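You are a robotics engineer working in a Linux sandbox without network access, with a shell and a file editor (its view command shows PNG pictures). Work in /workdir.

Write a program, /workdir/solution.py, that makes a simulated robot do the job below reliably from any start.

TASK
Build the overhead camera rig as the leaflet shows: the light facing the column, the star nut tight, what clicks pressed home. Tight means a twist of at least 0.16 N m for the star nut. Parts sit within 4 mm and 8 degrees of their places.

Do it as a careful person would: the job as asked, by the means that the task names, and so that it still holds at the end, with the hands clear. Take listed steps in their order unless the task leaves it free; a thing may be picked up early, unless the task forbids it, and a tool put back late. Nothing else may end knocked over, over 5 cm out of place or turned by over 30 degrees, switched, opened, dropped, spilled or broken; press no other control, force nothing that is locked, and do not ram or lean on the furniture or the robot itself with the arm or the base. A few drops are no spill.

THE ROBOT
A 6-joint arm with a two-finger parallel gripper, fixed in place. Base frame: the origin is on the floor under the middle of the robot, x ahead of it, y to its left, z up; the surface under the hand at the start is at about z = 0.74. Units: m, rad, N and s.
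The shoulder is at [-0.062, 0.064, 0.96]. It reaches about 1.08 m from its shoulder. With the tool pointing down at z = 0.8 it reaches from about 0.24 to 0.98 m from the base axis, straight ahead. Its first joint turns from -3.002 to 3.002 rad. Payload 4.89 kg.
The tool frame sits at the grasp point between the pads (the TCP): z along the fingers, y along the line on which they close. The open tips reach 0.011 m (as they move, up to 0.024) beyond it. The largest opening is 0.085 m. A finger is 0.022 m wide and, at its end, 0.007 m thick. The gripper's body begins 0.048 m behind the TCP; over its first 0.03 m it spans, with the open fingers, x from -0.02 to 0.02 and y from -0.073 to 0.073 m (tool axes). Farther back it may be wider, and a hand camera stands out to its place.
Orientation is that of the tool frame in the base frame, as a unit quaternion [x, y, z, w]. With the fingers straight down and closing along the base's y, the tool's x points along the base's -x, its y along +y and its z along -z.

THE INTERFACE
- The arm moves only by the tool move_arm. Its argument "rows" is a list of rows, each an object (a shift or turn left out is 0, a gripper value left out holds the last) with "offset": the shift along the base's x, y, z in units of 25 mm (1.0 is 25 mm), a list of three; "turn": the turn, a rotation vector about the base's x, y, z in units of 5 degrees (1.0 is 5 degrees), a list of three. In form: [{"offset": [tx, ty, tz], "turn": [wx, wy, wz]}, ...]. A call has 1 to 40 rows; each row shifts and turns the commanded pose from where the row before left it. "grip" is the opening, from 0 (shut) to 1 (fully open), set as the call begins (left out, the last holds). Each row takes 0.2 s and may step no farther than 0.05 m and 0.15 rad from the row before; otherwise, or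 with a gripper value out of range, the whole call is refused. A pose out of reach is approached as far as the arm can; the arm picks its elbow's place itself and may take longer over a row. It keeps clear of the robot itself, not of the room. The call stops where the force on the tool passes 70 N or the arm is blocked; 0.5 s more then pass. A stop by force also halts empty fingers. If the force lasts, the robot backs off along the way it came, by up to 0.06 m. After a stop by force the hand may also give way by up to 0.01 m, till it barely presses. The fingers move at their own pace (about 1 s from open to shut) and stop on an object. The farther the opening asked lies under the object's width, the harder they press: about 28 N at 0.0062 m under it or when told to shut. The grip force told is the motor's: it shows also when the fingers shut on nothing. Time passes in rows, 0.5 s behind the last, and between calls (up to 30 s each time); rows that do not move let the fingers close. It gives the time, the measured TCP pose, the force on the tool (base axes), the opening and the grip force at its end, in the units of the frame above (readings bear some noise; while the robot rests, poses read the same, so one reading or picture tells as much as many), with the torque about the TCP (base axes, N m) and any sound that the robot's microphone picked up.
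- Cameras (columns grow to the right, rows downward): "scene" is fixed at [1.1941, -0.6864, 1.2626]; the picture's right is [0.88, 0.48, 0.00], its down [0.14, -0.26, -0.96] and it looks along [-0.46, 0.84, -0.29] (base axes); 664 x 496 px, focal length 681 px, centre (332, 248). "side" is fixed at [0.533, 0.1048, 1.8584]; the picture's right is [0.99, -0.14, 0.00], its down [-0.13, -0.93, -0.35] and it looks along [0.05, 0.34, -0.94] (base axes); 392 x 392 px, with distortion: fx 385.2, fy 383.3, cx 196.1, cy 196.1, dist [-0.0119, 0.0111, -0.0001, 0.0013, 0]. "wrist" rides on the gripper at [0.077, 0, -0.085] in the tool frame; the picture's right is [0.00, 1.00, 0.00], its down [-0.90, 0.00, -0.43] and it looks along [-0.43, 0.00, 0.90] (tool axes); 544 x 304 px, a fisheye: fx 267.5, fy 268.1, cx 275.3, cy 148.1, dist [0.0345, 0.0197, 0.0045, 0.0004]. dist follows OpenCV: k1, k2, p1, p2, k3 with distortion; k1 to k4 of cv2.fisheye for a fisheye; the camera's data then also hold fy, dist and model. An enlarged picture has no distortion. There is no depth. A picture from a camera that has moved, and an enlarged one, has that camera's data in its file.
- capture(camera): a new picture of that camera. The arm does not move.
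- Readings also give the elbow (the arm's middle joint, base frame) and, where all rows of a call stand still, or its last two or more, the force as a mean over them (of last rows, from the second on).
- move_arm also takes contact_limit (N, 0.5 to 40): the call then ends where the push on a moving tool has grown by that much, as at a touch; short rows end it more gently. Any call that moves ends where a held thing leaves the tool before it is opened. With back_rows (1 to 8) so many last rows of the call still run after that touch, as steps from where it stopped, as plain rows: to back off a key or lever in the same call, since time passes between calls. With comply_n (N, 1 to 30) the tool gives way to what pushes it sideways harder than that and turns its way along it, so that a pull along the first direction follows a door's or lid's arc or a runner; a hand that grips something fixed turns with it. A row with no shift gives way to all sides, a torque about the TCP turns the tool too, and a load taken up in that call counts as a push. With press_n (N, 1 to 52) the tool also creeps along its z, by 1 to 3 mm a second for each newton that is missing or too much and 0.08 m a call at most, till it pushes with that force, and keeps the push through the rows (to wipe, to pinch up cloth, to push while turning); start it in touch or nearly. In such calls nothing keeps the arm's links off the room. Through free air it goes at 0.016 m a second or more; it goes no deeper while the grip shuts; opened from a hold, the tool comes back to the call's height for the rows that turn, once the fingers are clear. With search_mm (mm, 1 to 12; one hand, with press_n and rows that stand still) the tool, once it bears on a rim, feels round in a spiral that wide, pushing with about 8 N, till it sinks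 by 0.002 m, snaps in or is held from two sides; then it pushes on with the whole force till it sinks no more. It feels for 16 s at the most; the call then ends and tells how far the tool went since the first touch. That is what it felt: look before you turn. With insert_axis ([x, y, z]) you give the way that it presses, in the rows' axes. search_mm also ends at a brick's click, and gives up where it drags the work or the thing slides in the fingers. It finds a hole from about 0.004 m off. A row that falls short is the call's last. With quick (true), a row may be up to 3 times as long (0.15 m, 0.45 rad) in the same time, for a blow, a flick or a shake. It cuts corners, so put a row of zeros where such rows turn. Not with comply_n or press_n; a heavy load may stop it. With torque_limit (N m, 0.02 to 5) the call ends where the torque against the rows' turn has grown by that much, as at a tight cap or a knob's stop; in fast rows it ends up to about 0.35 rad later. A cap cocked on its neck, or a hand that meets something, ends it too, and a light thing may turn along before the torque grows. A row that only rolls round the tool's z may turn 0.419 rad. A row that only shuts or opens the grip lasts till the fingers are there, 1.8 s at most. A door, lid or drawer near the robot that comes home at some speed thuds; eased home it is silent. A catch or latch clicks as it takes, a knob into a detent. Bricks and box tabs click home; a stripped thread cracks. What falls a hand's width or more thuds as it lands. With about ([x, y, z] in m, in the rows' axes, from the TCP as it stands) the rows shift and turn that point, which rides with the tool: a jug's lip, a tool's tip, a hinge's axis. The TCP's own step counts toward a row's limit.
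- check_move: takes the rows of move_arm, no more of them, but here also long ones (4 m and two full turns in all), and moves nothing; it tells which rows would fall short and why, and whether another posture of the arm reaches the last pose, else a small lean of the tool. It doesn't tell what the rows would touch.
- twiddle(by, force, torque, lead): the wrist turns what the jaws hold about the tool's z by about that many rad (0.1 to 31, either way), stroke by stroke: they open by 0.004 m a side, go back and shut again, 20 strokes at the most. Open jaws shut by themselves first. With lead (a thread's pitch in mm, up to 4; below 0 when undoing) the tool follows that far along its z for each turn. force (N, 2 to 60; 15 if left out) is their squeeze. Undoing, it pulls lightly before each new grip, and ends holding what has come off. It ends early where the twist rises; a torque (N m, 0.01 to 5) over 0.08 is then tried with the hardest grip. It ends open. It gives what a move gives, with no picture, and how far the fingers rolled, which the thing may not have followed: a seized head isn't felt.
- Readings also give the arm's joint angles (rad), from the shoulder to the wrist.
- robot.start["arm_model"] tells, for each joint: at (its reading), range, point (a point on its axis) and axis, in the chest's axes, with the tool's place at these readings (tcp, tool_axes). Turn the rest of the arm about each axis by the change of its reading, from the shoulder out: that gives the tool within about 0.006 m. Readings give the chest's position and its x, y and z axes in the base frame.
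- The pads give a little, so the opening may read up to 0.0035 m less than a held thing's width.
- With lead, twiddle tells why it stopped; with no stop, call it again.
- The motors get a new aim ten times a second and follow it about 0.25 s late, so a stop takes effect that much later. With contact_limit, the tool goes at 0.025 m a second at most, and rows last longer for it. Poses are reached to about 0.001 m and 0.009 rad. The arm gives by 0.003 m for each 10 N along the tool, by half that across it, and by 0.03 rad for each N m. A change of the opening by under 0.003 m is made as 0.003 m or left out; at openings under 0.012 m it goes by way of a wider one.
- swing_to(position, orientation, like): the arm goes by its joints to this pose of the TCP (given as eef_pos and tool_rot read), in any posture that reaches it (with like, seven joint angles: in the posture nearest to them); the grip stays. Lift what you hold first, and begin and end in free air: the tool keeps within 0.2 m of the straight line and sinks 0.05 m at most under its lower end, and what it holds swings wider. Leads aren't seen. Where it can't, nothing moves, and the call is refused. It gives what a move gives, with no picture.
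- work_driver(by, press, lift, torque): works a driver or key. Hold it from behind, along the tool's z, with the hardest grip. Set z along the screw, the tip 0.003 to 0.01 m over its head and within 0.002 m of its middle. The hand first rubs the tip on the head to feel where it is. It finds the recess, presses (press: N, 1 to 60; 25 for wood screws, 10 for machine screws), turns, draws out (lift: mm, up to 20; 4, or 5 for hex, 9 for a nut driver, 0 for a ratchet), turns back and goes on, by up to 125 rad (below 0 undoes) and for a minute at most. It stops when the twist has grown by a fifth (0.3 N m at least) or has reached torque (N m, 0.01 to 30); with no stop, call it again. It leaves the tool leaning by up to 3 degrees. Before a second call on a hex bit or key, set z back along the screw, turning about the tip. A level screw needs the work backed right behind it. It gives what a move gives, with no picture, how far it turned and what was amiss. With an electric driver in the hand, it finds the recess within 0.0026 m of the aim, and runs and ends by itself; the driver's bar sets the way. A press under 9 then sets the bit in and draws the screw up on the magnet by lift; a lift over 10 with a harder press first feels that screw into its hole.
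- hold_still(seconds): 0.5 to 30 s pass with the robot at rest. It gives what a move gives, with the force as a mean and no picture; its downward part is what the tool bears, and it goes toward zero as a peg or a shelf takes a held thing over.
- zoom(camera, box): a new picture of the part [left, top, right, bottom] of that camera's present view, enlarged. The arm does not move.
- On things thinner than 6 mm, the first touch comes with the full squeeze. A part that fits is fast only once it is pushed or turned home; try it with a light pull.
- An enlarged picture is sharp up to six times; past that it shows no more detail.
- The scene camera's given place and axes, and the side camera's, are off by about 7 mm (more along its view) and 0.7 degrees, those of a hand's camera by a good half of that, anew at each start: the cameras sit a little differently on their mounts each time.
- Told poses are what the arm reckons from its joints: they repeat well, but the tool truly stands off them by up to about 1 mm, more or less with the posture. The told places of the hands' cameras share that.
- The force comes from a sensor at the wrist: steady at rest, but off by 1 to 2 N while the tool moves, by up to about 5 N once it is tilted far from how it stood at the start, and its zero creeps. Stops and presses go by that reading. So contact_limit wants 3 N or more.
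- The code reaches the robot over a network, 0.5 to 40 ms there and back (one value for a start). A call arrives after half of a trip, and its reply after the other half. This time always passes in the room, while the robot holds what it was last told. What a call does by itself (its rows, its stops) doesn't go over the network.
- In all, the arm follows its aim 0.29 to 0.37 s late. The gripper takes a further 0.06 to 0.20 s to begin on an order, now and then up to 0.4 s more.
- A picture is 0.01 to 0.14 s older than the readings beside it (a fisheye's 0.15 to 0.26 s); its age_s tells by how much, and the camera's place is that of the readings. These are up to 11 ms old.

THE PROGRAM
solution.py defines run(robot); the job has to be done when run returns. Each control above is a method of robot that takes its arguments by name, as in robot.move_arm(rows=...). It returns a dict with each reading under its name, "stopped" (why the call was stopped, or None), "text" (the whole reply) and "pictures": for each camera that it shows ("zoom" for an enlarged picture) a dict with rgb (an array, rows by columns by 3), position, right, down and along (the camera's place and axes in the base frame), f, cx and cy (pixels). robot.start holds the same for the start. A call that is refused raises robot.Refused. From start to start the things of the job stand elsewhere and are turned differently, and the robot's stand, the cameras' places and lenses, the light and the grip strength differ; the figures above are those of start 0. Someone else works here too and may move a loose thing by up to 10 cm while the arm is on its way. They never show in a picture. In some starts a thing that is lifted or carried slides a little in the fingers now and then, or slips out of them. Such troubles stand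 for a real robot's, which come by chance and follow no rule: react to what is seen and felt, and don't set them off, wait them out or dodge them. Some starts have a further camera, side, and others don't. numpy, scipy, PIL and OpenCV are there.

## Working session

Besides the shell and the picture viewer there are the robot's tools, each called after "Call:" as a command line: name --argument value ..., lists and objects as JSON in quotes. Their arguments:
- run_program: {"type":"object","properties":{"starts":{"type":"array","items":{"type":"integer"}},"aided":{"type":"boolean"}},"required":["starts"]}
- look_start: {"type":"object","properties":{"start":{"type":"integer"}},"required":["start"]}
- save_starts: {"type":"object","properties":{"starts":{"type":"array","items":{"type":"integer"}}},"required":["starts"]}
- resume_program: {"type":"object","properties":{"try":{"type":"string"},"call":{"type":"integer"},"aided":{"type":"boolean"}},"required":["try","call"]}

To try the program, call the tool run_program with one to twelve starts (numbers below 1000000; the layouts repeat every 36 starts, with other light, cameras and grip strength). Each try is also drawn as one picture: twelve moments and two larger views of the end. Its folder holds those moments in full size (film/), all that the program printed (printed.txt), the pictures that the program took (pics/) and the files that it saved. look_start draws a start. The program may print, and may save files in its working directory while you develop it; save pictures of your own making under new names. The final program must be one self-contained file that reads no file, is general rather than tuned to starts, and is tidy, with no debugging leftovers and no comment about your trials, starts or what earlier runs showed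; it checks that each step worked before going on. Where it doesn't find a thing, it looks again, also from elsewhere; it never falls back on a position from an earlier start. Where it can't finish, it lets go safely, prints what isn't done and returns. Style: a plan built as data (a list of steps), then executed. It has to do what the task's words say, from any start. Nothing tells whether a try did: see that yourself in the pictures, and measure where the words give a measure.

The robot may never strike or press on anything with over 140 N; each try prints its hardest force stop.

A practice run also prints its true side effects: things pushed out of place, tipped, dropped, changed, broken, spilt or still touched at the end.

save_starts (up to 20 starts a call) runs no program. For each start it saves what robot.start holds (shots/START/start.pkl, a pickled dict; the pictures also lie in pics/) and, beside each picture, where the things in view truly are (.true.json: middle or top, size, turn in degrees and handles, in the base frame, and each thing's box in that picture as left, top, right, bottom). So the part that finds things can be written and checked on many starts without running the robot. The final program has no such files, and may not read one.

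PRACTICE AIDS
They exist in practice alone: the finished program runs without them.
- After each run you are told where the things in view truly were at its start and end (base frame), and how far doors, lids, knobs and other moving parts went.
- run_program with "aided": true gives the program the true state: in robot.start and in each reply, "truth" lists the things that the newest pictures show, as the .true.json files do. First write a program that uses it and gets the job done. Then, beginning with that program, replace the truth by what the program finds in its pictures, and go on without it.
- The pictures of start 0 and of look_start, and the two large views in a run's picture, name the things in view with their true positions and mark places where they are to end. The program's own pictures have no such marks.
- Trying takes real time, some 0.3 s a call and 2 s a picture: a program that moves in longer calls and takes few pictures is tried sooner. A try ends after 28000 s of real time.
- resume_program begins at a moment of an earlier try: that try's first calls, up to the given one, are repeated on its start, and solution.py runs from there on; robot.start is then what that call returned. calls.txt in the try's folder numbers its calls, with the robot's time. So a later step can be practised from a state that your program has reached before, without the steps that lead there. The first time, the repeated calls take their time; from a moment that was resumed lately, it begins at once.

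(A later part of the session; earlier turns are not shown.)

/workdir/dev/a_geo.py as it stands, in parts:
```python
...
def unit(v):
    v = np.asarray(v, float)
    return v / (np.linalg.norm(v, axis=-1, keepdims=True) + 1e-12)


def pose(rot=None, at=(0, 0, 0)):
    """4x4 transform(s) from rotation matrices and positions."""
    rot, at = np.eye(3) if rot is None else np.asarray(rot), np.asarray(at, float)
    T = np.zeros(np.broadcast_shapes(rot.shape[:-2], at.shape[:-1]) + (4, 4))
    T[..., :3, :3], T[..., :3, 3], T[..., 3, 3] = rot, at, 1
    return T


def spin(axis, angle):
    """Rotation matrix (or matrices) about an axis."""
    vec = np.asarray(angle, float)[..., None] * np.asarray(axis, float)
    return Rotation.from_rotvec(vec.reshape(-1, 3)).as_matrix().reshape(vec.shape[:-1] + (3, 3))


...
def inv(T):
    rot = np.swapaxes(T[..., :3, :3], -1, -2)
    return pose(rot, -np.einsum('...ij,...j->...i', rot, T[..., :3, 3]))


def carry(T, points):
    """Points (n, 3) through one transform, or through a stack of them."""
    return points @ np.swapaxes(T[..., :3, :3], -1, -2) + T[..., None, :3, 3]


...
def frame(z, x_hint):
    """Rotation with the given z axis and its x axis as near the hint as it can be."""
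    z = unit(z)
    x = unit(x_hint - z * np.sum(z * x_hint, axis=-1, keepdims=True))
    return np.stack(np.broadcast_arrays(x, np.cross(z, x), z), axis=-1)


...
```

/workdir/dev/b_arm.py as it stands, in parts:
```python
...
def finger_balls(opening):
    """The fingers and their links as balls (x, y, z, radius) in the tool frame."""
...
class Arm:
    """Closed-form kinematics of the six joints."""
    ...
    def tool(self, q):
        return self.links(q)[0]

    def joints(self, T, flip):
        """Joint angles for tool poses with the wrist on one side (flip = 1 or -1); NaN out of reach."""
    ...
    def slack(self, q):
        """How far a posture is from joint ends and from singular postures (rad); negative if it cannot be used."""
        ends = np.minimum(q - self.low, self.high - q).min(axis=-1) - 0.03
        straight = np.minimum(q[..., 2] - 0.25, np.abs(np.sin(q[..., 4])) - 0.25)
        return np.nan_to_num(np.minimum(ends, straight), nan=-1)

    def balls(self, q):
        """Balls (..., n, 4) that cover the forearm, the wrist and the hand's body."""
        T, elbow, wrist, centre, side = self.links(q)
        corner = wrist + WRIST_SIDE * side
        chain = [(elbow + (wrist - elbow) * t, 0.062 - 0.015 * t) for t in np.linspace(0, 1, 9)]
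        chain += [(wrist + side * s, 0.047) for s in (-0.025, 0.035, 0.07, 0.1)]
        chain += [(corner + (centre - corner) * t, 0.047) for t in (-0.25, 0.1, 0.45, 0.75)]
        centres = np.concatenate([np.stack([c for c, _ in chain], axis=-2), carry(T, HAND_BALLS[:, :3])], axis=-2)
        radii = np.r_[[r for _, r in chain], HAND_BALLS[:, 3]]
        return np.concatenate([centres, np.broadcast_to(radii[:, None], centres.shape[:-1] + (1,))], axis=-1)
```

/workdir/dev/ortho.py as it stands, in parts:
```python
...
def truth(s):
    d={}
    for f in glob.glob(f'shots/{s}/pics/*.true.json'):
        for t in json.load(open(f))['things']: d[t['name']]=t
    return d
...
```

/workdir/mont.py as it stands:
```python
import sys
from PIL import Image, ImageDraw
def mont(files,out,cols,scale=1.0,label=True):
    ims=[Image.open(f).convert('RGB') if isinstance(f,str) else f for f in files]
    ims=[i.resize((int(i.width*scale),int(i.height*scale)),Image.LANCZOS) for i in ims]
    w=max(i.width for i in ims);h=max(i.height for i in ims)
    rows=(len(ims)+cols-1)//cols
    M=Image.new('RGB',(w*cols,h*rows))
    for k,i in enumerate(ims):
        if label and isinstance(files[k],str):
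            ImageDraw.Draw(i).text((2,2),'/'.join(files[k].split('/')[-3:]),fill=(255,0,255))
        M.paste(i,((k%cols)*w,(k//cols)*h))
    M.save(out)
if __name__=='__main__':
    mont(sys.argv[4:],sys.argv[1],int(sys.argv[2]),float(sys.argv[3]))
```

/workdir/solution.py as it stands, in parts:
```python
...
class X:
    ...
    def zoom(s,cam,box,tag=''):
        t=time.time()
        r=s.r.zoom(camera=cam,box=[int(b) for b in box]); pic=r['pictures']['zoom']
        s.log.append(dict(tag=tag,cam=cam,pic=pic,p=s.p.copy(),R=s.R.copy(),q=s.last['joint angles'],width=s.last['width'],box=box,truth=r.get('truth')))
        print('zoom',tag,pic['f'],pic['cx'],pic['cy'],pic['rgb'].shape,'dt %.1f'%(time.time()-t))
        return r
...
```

View /tmp/m.png

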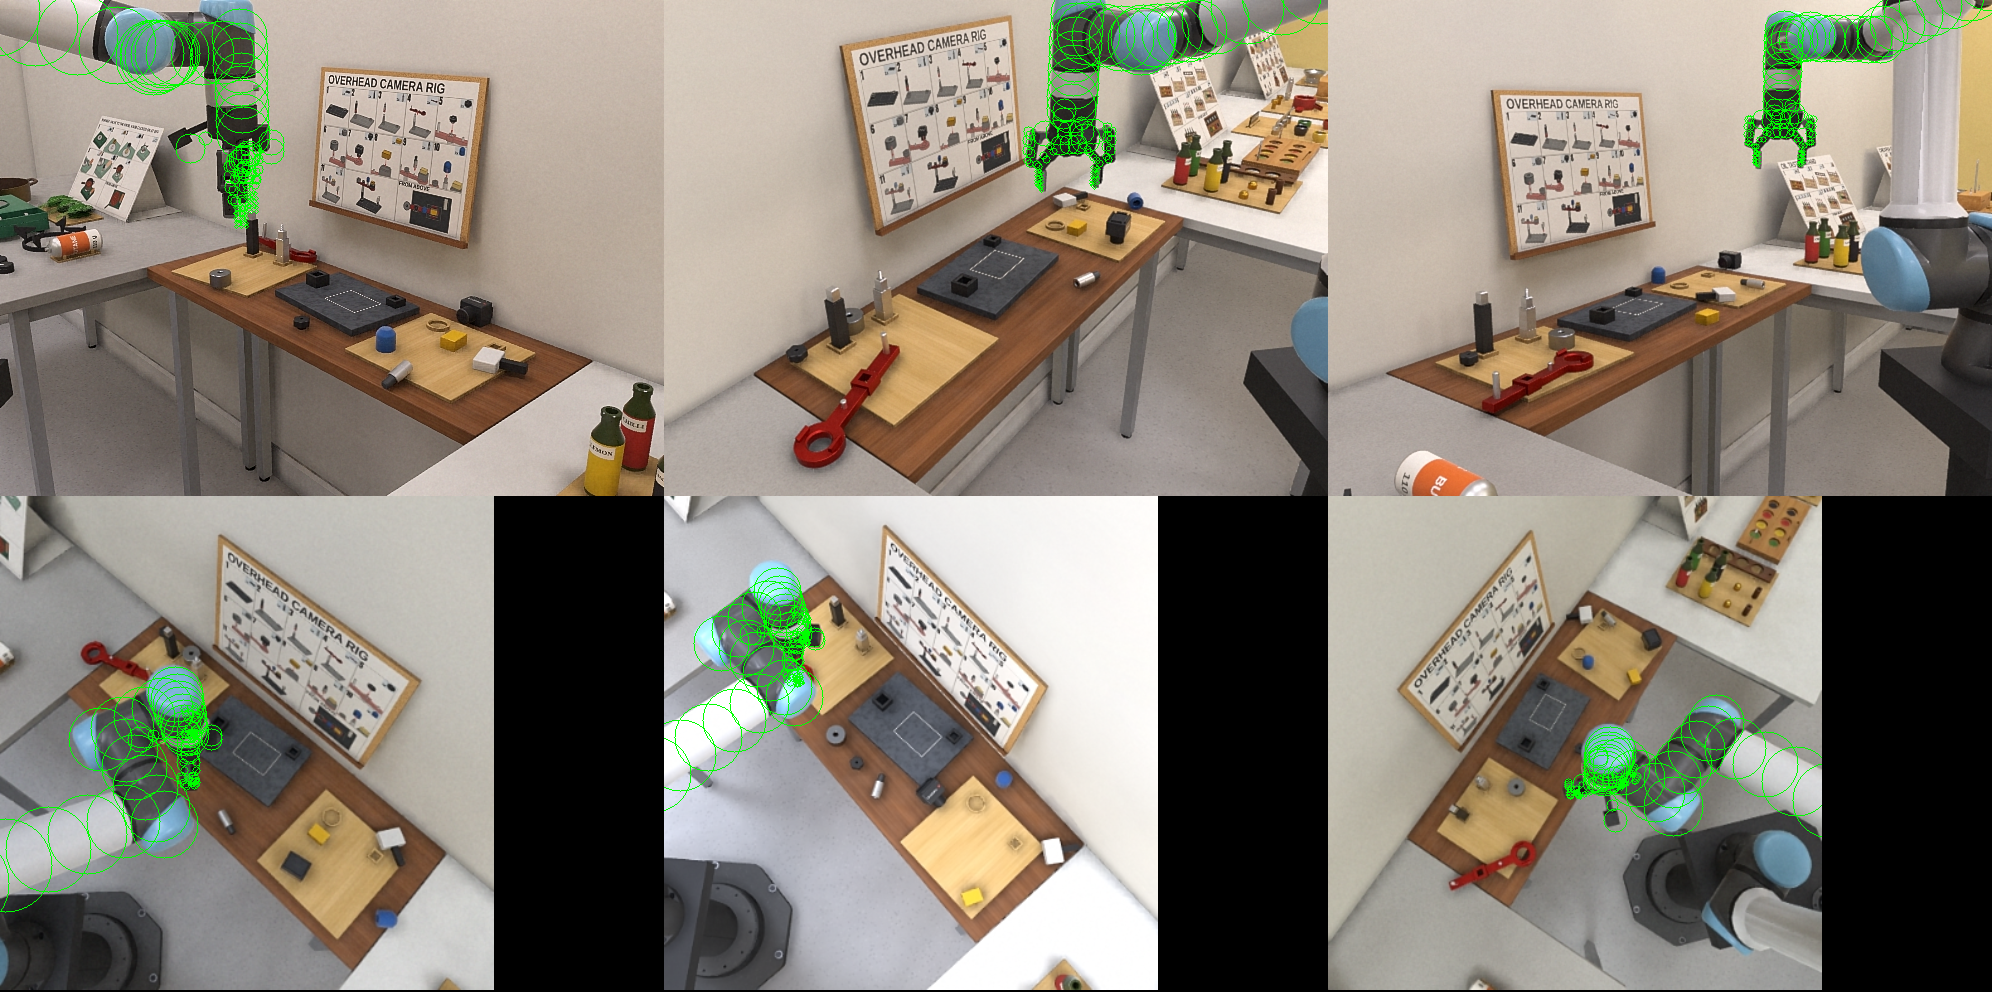

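```bash
cd /workdir; sed -i 's/for s in (-0.025, 0.035, 0.07, 0.1)\]/for s in (-0.035, 0.035, 0.07, 0.1)]/' dev/b_arm.py
cat > dev/x1.py <<'E'
def sdf(points,T,half,rnd=False):
    p=np.abs((points-T[:3,3])@T[:3,:3])
    d=np.stack([np.hypot(p[...,0],p[...,1])-half[0],p[...,2]-half[2]],-1) if rnd else p-half
    return np.linalg.norm(np.maximum(d,0),axis=-1)+np.minimum(d.max(-1),0)
CAM=pose(np.array([[0,1,0],unit([-0.9026,0,-0.4305]),unit([-0.4305,0,0.9026])]).T,[0.077,0,-0.085])
class Ex:
    def __init__(s,robot,leaflet,yaw):
        s.r=robot;s.arm=Arm(robot.start);s.q=np.delete(robot.start['joint angles'],2);s.log=[];s.w=0.085
        s.S=S=pose(spin(Z,np.radians(yaw)),[leaflet[0],leaflet[1],0.74])
        s.truth={t['name']:t for t in robot.start['truth']}
        def B(lo,hi): lo,hi=np.array(lo),np.array(hi); return (S@pose(None,(lo+hi)/2),(hi-lo)/2)
        s.obs=[B([-2,0.02,-1],[2,1,2]),B([-.49,-.32,-.1],[.49,.1,.01]),B([-.24,-.05,.13],[.24,.1,.2]),B([-.24,-.03,.13],[.24,.1,.5]),B([.49,-.8,-.1],[2,.1,0]),B([-2,-.8,-.1],[-.49,.1,0]),B([.63,-.8,0],[2,.1,.3]),B([-2,-.8,0],[-.65,.1,.3])]
        for n,t in s.truth.items():
            if n=='leaflet':continue
            h=np.array(t['size'])/2
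            if t['tilt']>30: h=np.array([h.max(),h.max(),(t['foot_top_z'][1]-t['foot_top_z'][0])/2])
            s.obs.append((pose(spin(Z,np.radians(t['yaw'])),t['centre']),h))
        s.rng=np.random.default_rng(0);s.wrist=robot.start['pictures']['wrist'];s.last=robot.start
    def clear(s,q):
        b=s.arm.balls(q);F=finger_balls(s.w);T=s.arm.tool(q)
        P=np.concatenate([b[...,:3],carry(T,F[:,:3])],-2);r=np.r_[b[0,:,3],F[:,3]]
        return np.min([(sdf(P,T_,h)-r).min(-1) for T_,h in s.obs],0)
    def free(s,a,b):
        n=int(np.abs(b-a).max()/0.03)+2
        return s.clear(np.linspace(a,b,n)).min()>0.012
    def goto(s,q):
        path=None
        if s.free(s.q,q): path=[q]
        else:
            for k in range(300):
                via=(s.q+q)/2+s.rng.normal(size=6)*[.1,.2,.2,.2,.2,.1]*(1+k/100)+[0,-.2,0,0,0,0]
                if s.arm.slack(via)>0 and s.free(s.q,via) and s.free(via,q): path=[via,q];break
        if path is None: print('no path');return False
        for p in path:
            T=s.arm.tool(p);t=time.time()
            try: r=s.r.swing_to(position=list(T[:3,3]),orientation=list(Rotation.from_matrix(T[:3,:3]).as_quat()),like=list(np.insert(p,2,0)))
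            except s.r.Refused as e: print('refused',e);return False
            t0=s.last['time_s'];d=np.abs(p-s.q).max()
            s.last=r;s.q=np.delete(r['joint angles'],2)
            print('swing %.2f rad, %.1f s sim %.1f real'%(d,r['time_s']-t0,time.time()-t),np.round(s.q-p,3),r['stopped'])
        return True
    def view(s,target,dirv,dist,size,tag):
        best=None
        rolls=np.radians(np.arange(0,360,15))
        C=pose(frame(dirv,X+0.01*Y)@spin(Z,rolls))
        Cs=[]
        for up in (0,0.25,0.45):
            c=C@pose(spin(X,-up)); c[:,:3,3]=target-unit(dirv)*dist; Cs.append(c)
        T=np.concatenate(Cs)@inv(CAM); q=s.arm.joints(T,1); ok=s.arm.slack(q)>0
        if not ok.any(): print('unreachable',tag);return
        q=q[ok];c=s.clear(q);q=q[c>0.02]
        if not len(q): print('blocked',tag);return
        q=q[np.argmin(np.abs(q-s.q).sum(1))]
        if not s.goto(q): return
        s.zoom_at(target,size,tag)
    def zoom_at(s,target,size,tag):
        C=s.arm.tool(s.q)@CAM; p=carry(inv(C),np.array([target]))[0]
        th=np.arctan2(np.hypot(p[0],p[1]),p[2]);k=s.wrist['dist'];td=th*(1+k[0]*th**2+k[1]*th**4)
        uv=unit(p[:2])*td*267.5+[275.3,148.1];h=max(size/2/np.linalg.norm(p)*267.5,40)
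        r=s.r.zoom(camera='wrist',box=[int(uv[0]-h),int(max(uv[1]-h,0)),int(uv[0]+h),int(uv[1]+h)])
        s.log.append(dict(tag=tag,pic=r['pictures']['zoom'],last={k:v for k,v in s.last.items() if k!='pictures'},truth=r.get('truth')))
    def save(s): pickle.dump(s.log,open('log.pkl','wb'))
E
cat > dev/head.py <<'E'
import time,pickle
import numpy as np
import cv2
from scipy.spatial.transform import Rotation
E
cat dev/head.py dev/a_geo.py dev/b_arm.py dev/x1.py > solution.py; cat >> solution.py <<'E'
def run(robot):
    x=Ex(robot,[0.699,0.467],-45)
    S=x.S[:3,:3]
    def around(c,size,tag,dist=0.2,dirs=((0,5),(0,45),(70,45),(-70,45),(130,30),(-130,30))):
        for az,el in dirs:
            d=S@spin(Z,np.radians(az))@np.array([0,np.sin(np.radians(el)),-np.cos(np.radians(el))])
            x.view(np.array(c),d,dist,size,tag)
    t=x.truth
    st=pose(spin(Z,np.radians(t['slate stand']['yaw'])),t['slate stand']['centre'])
    bm=pose(spin(Z,np.radians(t['red boom']['yaw'])),t['red boom']['centre'])
    for n,sz in (('black column',0.13),('silver column',0.12),('counterweight',0.07),('star nut',0.06)):
        around(t[n]['centre'],sz,n)
    for xx in (-0.08,0,0.08): around(carry(bm,np.array([[xx,0,-0.01]]))[0],0.11,'red boom',dirs=((0,5),(0,45),(70,40),(-70,40)))
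    around(st[:3,3],0.32,'slate stand',0.33)
    for c in ([-0.095,0,0.012],[0.1,0.06,0.005]): around(carry(st,np.array([c]))[0],0.06,'slate stand',dirs=((0,5),(0,35),(70,35),(-70,35)))
    for n,sz in (('microphone',0.08),('battery pack',0.07),('foam windscreen',0.07),('video light',0.11),('small camera',0.1)):
        around(t[n]['centre'],sz,n)
    x.save()
E
```

```text
(no output)
```

Call:
run_program --starts '[4]' --aided true

```text
start 4: the program ran to its end; ended at 163 s after 147 calls; force stops 0; side effects: none; picture: runs/006_start4/film.png
truly, at the start (base frame, m): slate stand middle [0.635, 0.394, 0.762], turned -48.0 degrees; red boom middle [0.359, 0.518, 0.775], turned -46.0 degrees; counterweight middle [0.364, 0.674, 0.762], turned 142.0 degrees; small camera middle [0.905, 0.255, 0.771], turned 138.0 degrees; black column middle [0.441, 0.664, 0.806], turned -46.0 degrees; silver column middle [0.51, 0.592, 0.798], turned -46.0 degrees; star nut middle [0.427, 0.563, 0.758], turned -177.0 degrees; battery pack middle [0.656, 0.091, 0.756], turned -173.0 degrees; microphone middle [0.493, 0.328, 0.751], turned 71.0 degrees; foam windscreen middle [0.798, 0.048, 0.768], turned 19.0 degrees; video light middle [0.833, 0.128, 0.758], turned 125.0 degrees; column board middle [0.417, 0.573, 0.748], turned -46.0 degrees; leaflet middle [0.699, 0.467, 1.05], turned -45.0 degrees
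truly, at the end (base frame, m): slate stand middle [0.635, 0.394, 0.762], turned -48.0 degrees; red boom middle [0.359, 0.518, 0.775], turned -46.0 degrees; counterweight middle [0.364, 0.674, 0.762], turned 142.0 degrees; small camera middle [0.905, 0.255, 0.771], turned 138.0 degrees; black column middle [0.441, 0.664, 0.806], turned -46.0 degrees; silver column middle [0.51, 0.592, 0.798], turned -46.0 degrees; star nut middle [0.427, 0.563, 0.758], turned -177.0 degrees; battery pack middle [0.656, 0.091, 0.756], turned -173.0 degrees; microphone middle [0.493, 0.328, 0.751], turned 71.0 degrees; foam windscreen middle [0.798, 0.048, 0.768], turned 19.0 degrees; video light middle [0.833, 0.128, 0.758], turned 125.0 degrees; camera board middle [0.796, 0.14, 0.748], turned -45.0 degrees; chilli oil bottle middle [1.004, -0.174, 0.806], turned -45.0 degrees; leaflet middle [0.699, 0.467, 1.05], turned -45.0 degrees; lemon oil bottle middle [0.944, -0.234, 0.806], turned -45.0 degrees; basil oil bottle middle [1.061, -0.231, 0.806], turned -45.0 degrees
rad, 1.4 s sim 1.3 real [ 0.001  0.004 -0.006 -0.007  0.003 -0.   ] None
swing 0.29 rad, 1.2 s sim 0.9 real [-0.    -0.002  0.001  0.003 -0.001 -0.002] None
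swing 0.70 rad, 1.7 s sim 1.4 real [-0.002  0.    -0.003 -0.007 -0.005 -0.002] None
swing 0.72 rad, 1.7 s sim 1.4 real [ 0.004 -0.002 -0.     0.004  0.007  0.006] None
swing 1.13 rad, 2.1 s sim 1.5 real [ 0.002  0.001 -0.001 -0.002  0.    -0.001] None
swing 0.83 rad, 1.8 s sim 1.3 real [ 0.002 -0.003 -0.002 -0.008  0.006 -0.011] None
swing 1.22 rad, 2.2 s sim 2.1 real [-0.001  0.001  0.001 -0.002 -0.003  0.001] None
swing 1.20 rad, 2.2 s sim 2.1 real [ 0.     0.     0.     0.002  0.    -0.001] None
swing 1.01 rad, 2.0 s sim 1.8 real [ 0.001  0.001 -0.001 -0.     0.001  0.002] None
swing 0.94 rad, 1.9 s sim 1.5 real [ 0.001  0.002 -0.005 -0.004  0.001 -0.002] None
swing 0.29 rad, 1.2 s sim 1.1 real [ 0.001  0.004 -0.008 -0.011  0.003  0.   ] None
swing 0.71 rad, 1.7 s sim 1.4 real [ 0.     0.001 -0.002 -0.003 -0.002 -0.001] None
swing 1.32 rad, 2.3 s sim 2.3 real [ 0.001  0.001 -0.002 -0.003  0.002  0.001] None
swing 1.15 rad, 2.4 s sim 1.9 real [ 0.001  0.001 -0.002 -0.003  0.002 -0.003] None
swing 0.81 rad, 1.7 s sim 1.7 real [-0.     0.003 -0.002  0.003 -0.002  0.001] None
swing 0.84 rad, 1.9 s sim 1.3 real [ 0.001 -0.001 -0.001 -0.005 -0.    -0.001] None
swing 1.40 rad, 2.4 s sim 2.4 real [ 0.001  0.001  0.    -0.001  0.    -0.   ] None
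swing 1.08 rad, 2.1 s sim 2.0 real [ 0.    -0.     0.001  0.002  0.001  0.003] None
swing 0.27 rad, 1.2 s sim 1.1 real [ 0.001  0.004 -0.007 -0.004  0.002  0.003] None
swing 0.84 rad, 1.8 s sim 1.7 real [ 0.001 -0.    -0.    -0.002 -0.001 -0.002] None
swing 0.80 rad, 1.9 s sim 1.7 real [ 0.001 -0.001  0.001  0.002  0.006  0.005] None
swing 0.81 rad, 1.8 s sim 1.1 real [-0.001  0.001  0.002  0.    -0.003 -0.002] None
swing 1.05 rad, 2.2 s sim 1.9 real [-0.    -0.001 -0.001 -0.002  0.002  0.001] None
swing 0.89 rad, 1.9 s sim 1.1 real [ 0.001 -0.     0.    -0.003  0.     0.002] None
swing 0.95 rad, 1.9 s sim 2.0 real [0.001 0.001 0.    0.002 0.004 0.   ] None
swing 1.02 rad, 2.0 s sim 1.1 real [-0.001  0.001 -0.002 -0.003 -0.003  0.001] None
blocked video light
swing 1.00 rad, 2.0 s sim 1.8 real [ 0.001  0.001 -0.002 -0.    -0.     0.002] None
swing 0.71 rad, 1.7 s sim 1.5 real [ 0.001  0.001 -0.001  0.002  0.005  0.002] None
swing 1.58 rad, 2.6 s sim 2.3 real [0.001 0.    0.003 0.008 0.002 0.005] None
blocked small camera
unreachable small camera
blocked small camera
```

```bash
cd /workdir; d=$(ls -d runs/* | tail -1); head -20 $d/printed.txt; grep -v swing $d/printed.txt;  python3 -c "
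import pickle
L=pickle.load(open('$d/log.pkl','rb'))
print([(i,l['tag']) for i,l in enumerate(L)])
import sys
from PIL import Image
from mont import mont
for k in range(0,len(L),12): mont([Image.fromarray(l['pic']['rgb']) for l in L[k:k+12]],'/tmp/m%d.png'%(k//12),4,0.9)
"
```

```text
swing 1.77 rad, 2.9 s sim 2.5 real [ 0.001  0.     0.002  0.001  0.003 -0.001] None
swing 1.34 rad, 2.3 s sim 1.8 real [-0.001  0.002 -0.     0.003 -0.001  0.   ] None
swing 0.50 rad, 1.5 s sim 1.5 real [ 0.001  0.    -0.003 -0.008  0.003 -0.003] None
swing 0.53 rad, 1.4 s sim 1.0 real [-0.001  0.002 -0.002 -0.006 -0.003 -0.006] None
swing 0.66 rad, 1.7 s sim 1.7 real [-0.002 -0.     0.002  0.001 -0.006 -0.003] None
swing 0.53 rad, 1.4 s sim 1.6 real [-0.     0.001 -0.006 -0.013 -0.    -0.001] None
blocked black column
blocked black column
blocked silver column
swing 0.67 rad, 1.6 s sim 1.3 real [-0.001 -0.001  0.003  0.006 -0.002  0.001] None
swing 0.72 rad, 1.7 s sim 1.6 real [-0.001 -0.001 -0.002 -0.003 -0.002  0.002] None
swing 0.57 rad, 1.5 s sim 1.6 real [ 0.001  0.001 -0.     0.003 -0.002  0.   ] None
swing 0.69 rad, 1.6 s sim 1.4 real [0.001 0.001 0.    0.002 0.001 0.002] None
swing 0.65 rad, 1.6 s sim 1.6 real [ 0.001 -0.     0.     0.002  0.001  0.001] None
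swing 0.94 rad, 1.9 s sim 1.9 real [ 0.     0.    -0.001 -0.004 -0.     0.002] None
blocked silver column
blocked silver column
swing 0.79 rad, 1.8 s sim 1.7 real [ 0.001  0.    -0.     0.003  0.005 -0.001] None
swing 1.94 rad, 3.0 s sim 2.9 real [ 0.001  0.001 -0.001  0.001  0.002  0.006] None
swing 2.11 rad, 3.3 s sim 2.7 real [ 0.     0.    -0.001 -0.002 -0.001  0.003] None
blocked black column
blocked black column
blocked silver column
blocked silver column
blocked silver column
blocked counterweight
blocked counterweight
blocked star nut
blocked slate stand
blocked slate stand
blocked slate stand
blocked slate stand
blocked slate stand
blocked video light
blocked small camera
unreachable small camera
blocked small camera
[(0, 'black column'), (1, 'black column'), (2, 'black column'), (3, 'black column'), (4, 'silver column'), (5, 'silver column'), (6, 'silver column'), (7, 'counterweight'), (8, 'counterweight'), (9, 'counterweight'), (10, 'counterweight'), (11, 'star nut'), (12, 'star nut'), (13, 'star nut'), (14, 'star nut'), (15, 'star nut'), (16, 'red boom'), (17, 'red boom'), (18, 'red boom'), (19, 'red boom'), (20, 'red boom'), (21, 'red boom'), (22, 'red boom'), (23, 'red boom'), (24, 'red boom'), (25, 'red boom'), (26, 'red boom'), (27, 'red boom'), (28, 'slate stand'), (29, 'slate stand'), (30, 'slate stand'), (31, 'slate stand'), (32, 'slate stand'), (33, 'slate stand'), (34, 'slate stand'), (35, 'slate stand'), (36, 'slate stand'), (37, 'microphone'), (38, 'microphone'), (39, 'microphone'), (40, 'microphone'), (41, 'microphone'), (42, 'microphone'), (43, 'battery pack'), (44, 'battery pack'), (45, 'battery pack'), (46, 'battery pack'), (47, 'battery pack'), (48, 'battery pack'), (49, 'foam windscreen'), (50, 'foam windscreen'), (51, 'foam windscreen'), (52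, 'foam windscreen'), (53, 'foam windscreen'), (54, 'foam windscreen'), (55, 'video light'), (56, 'video light'), (57, 'video light'), (58, 'video light'), (59, 'video light'), (60, 'small camera'), (61, 'small camera'), (62, 'small camera')]
```

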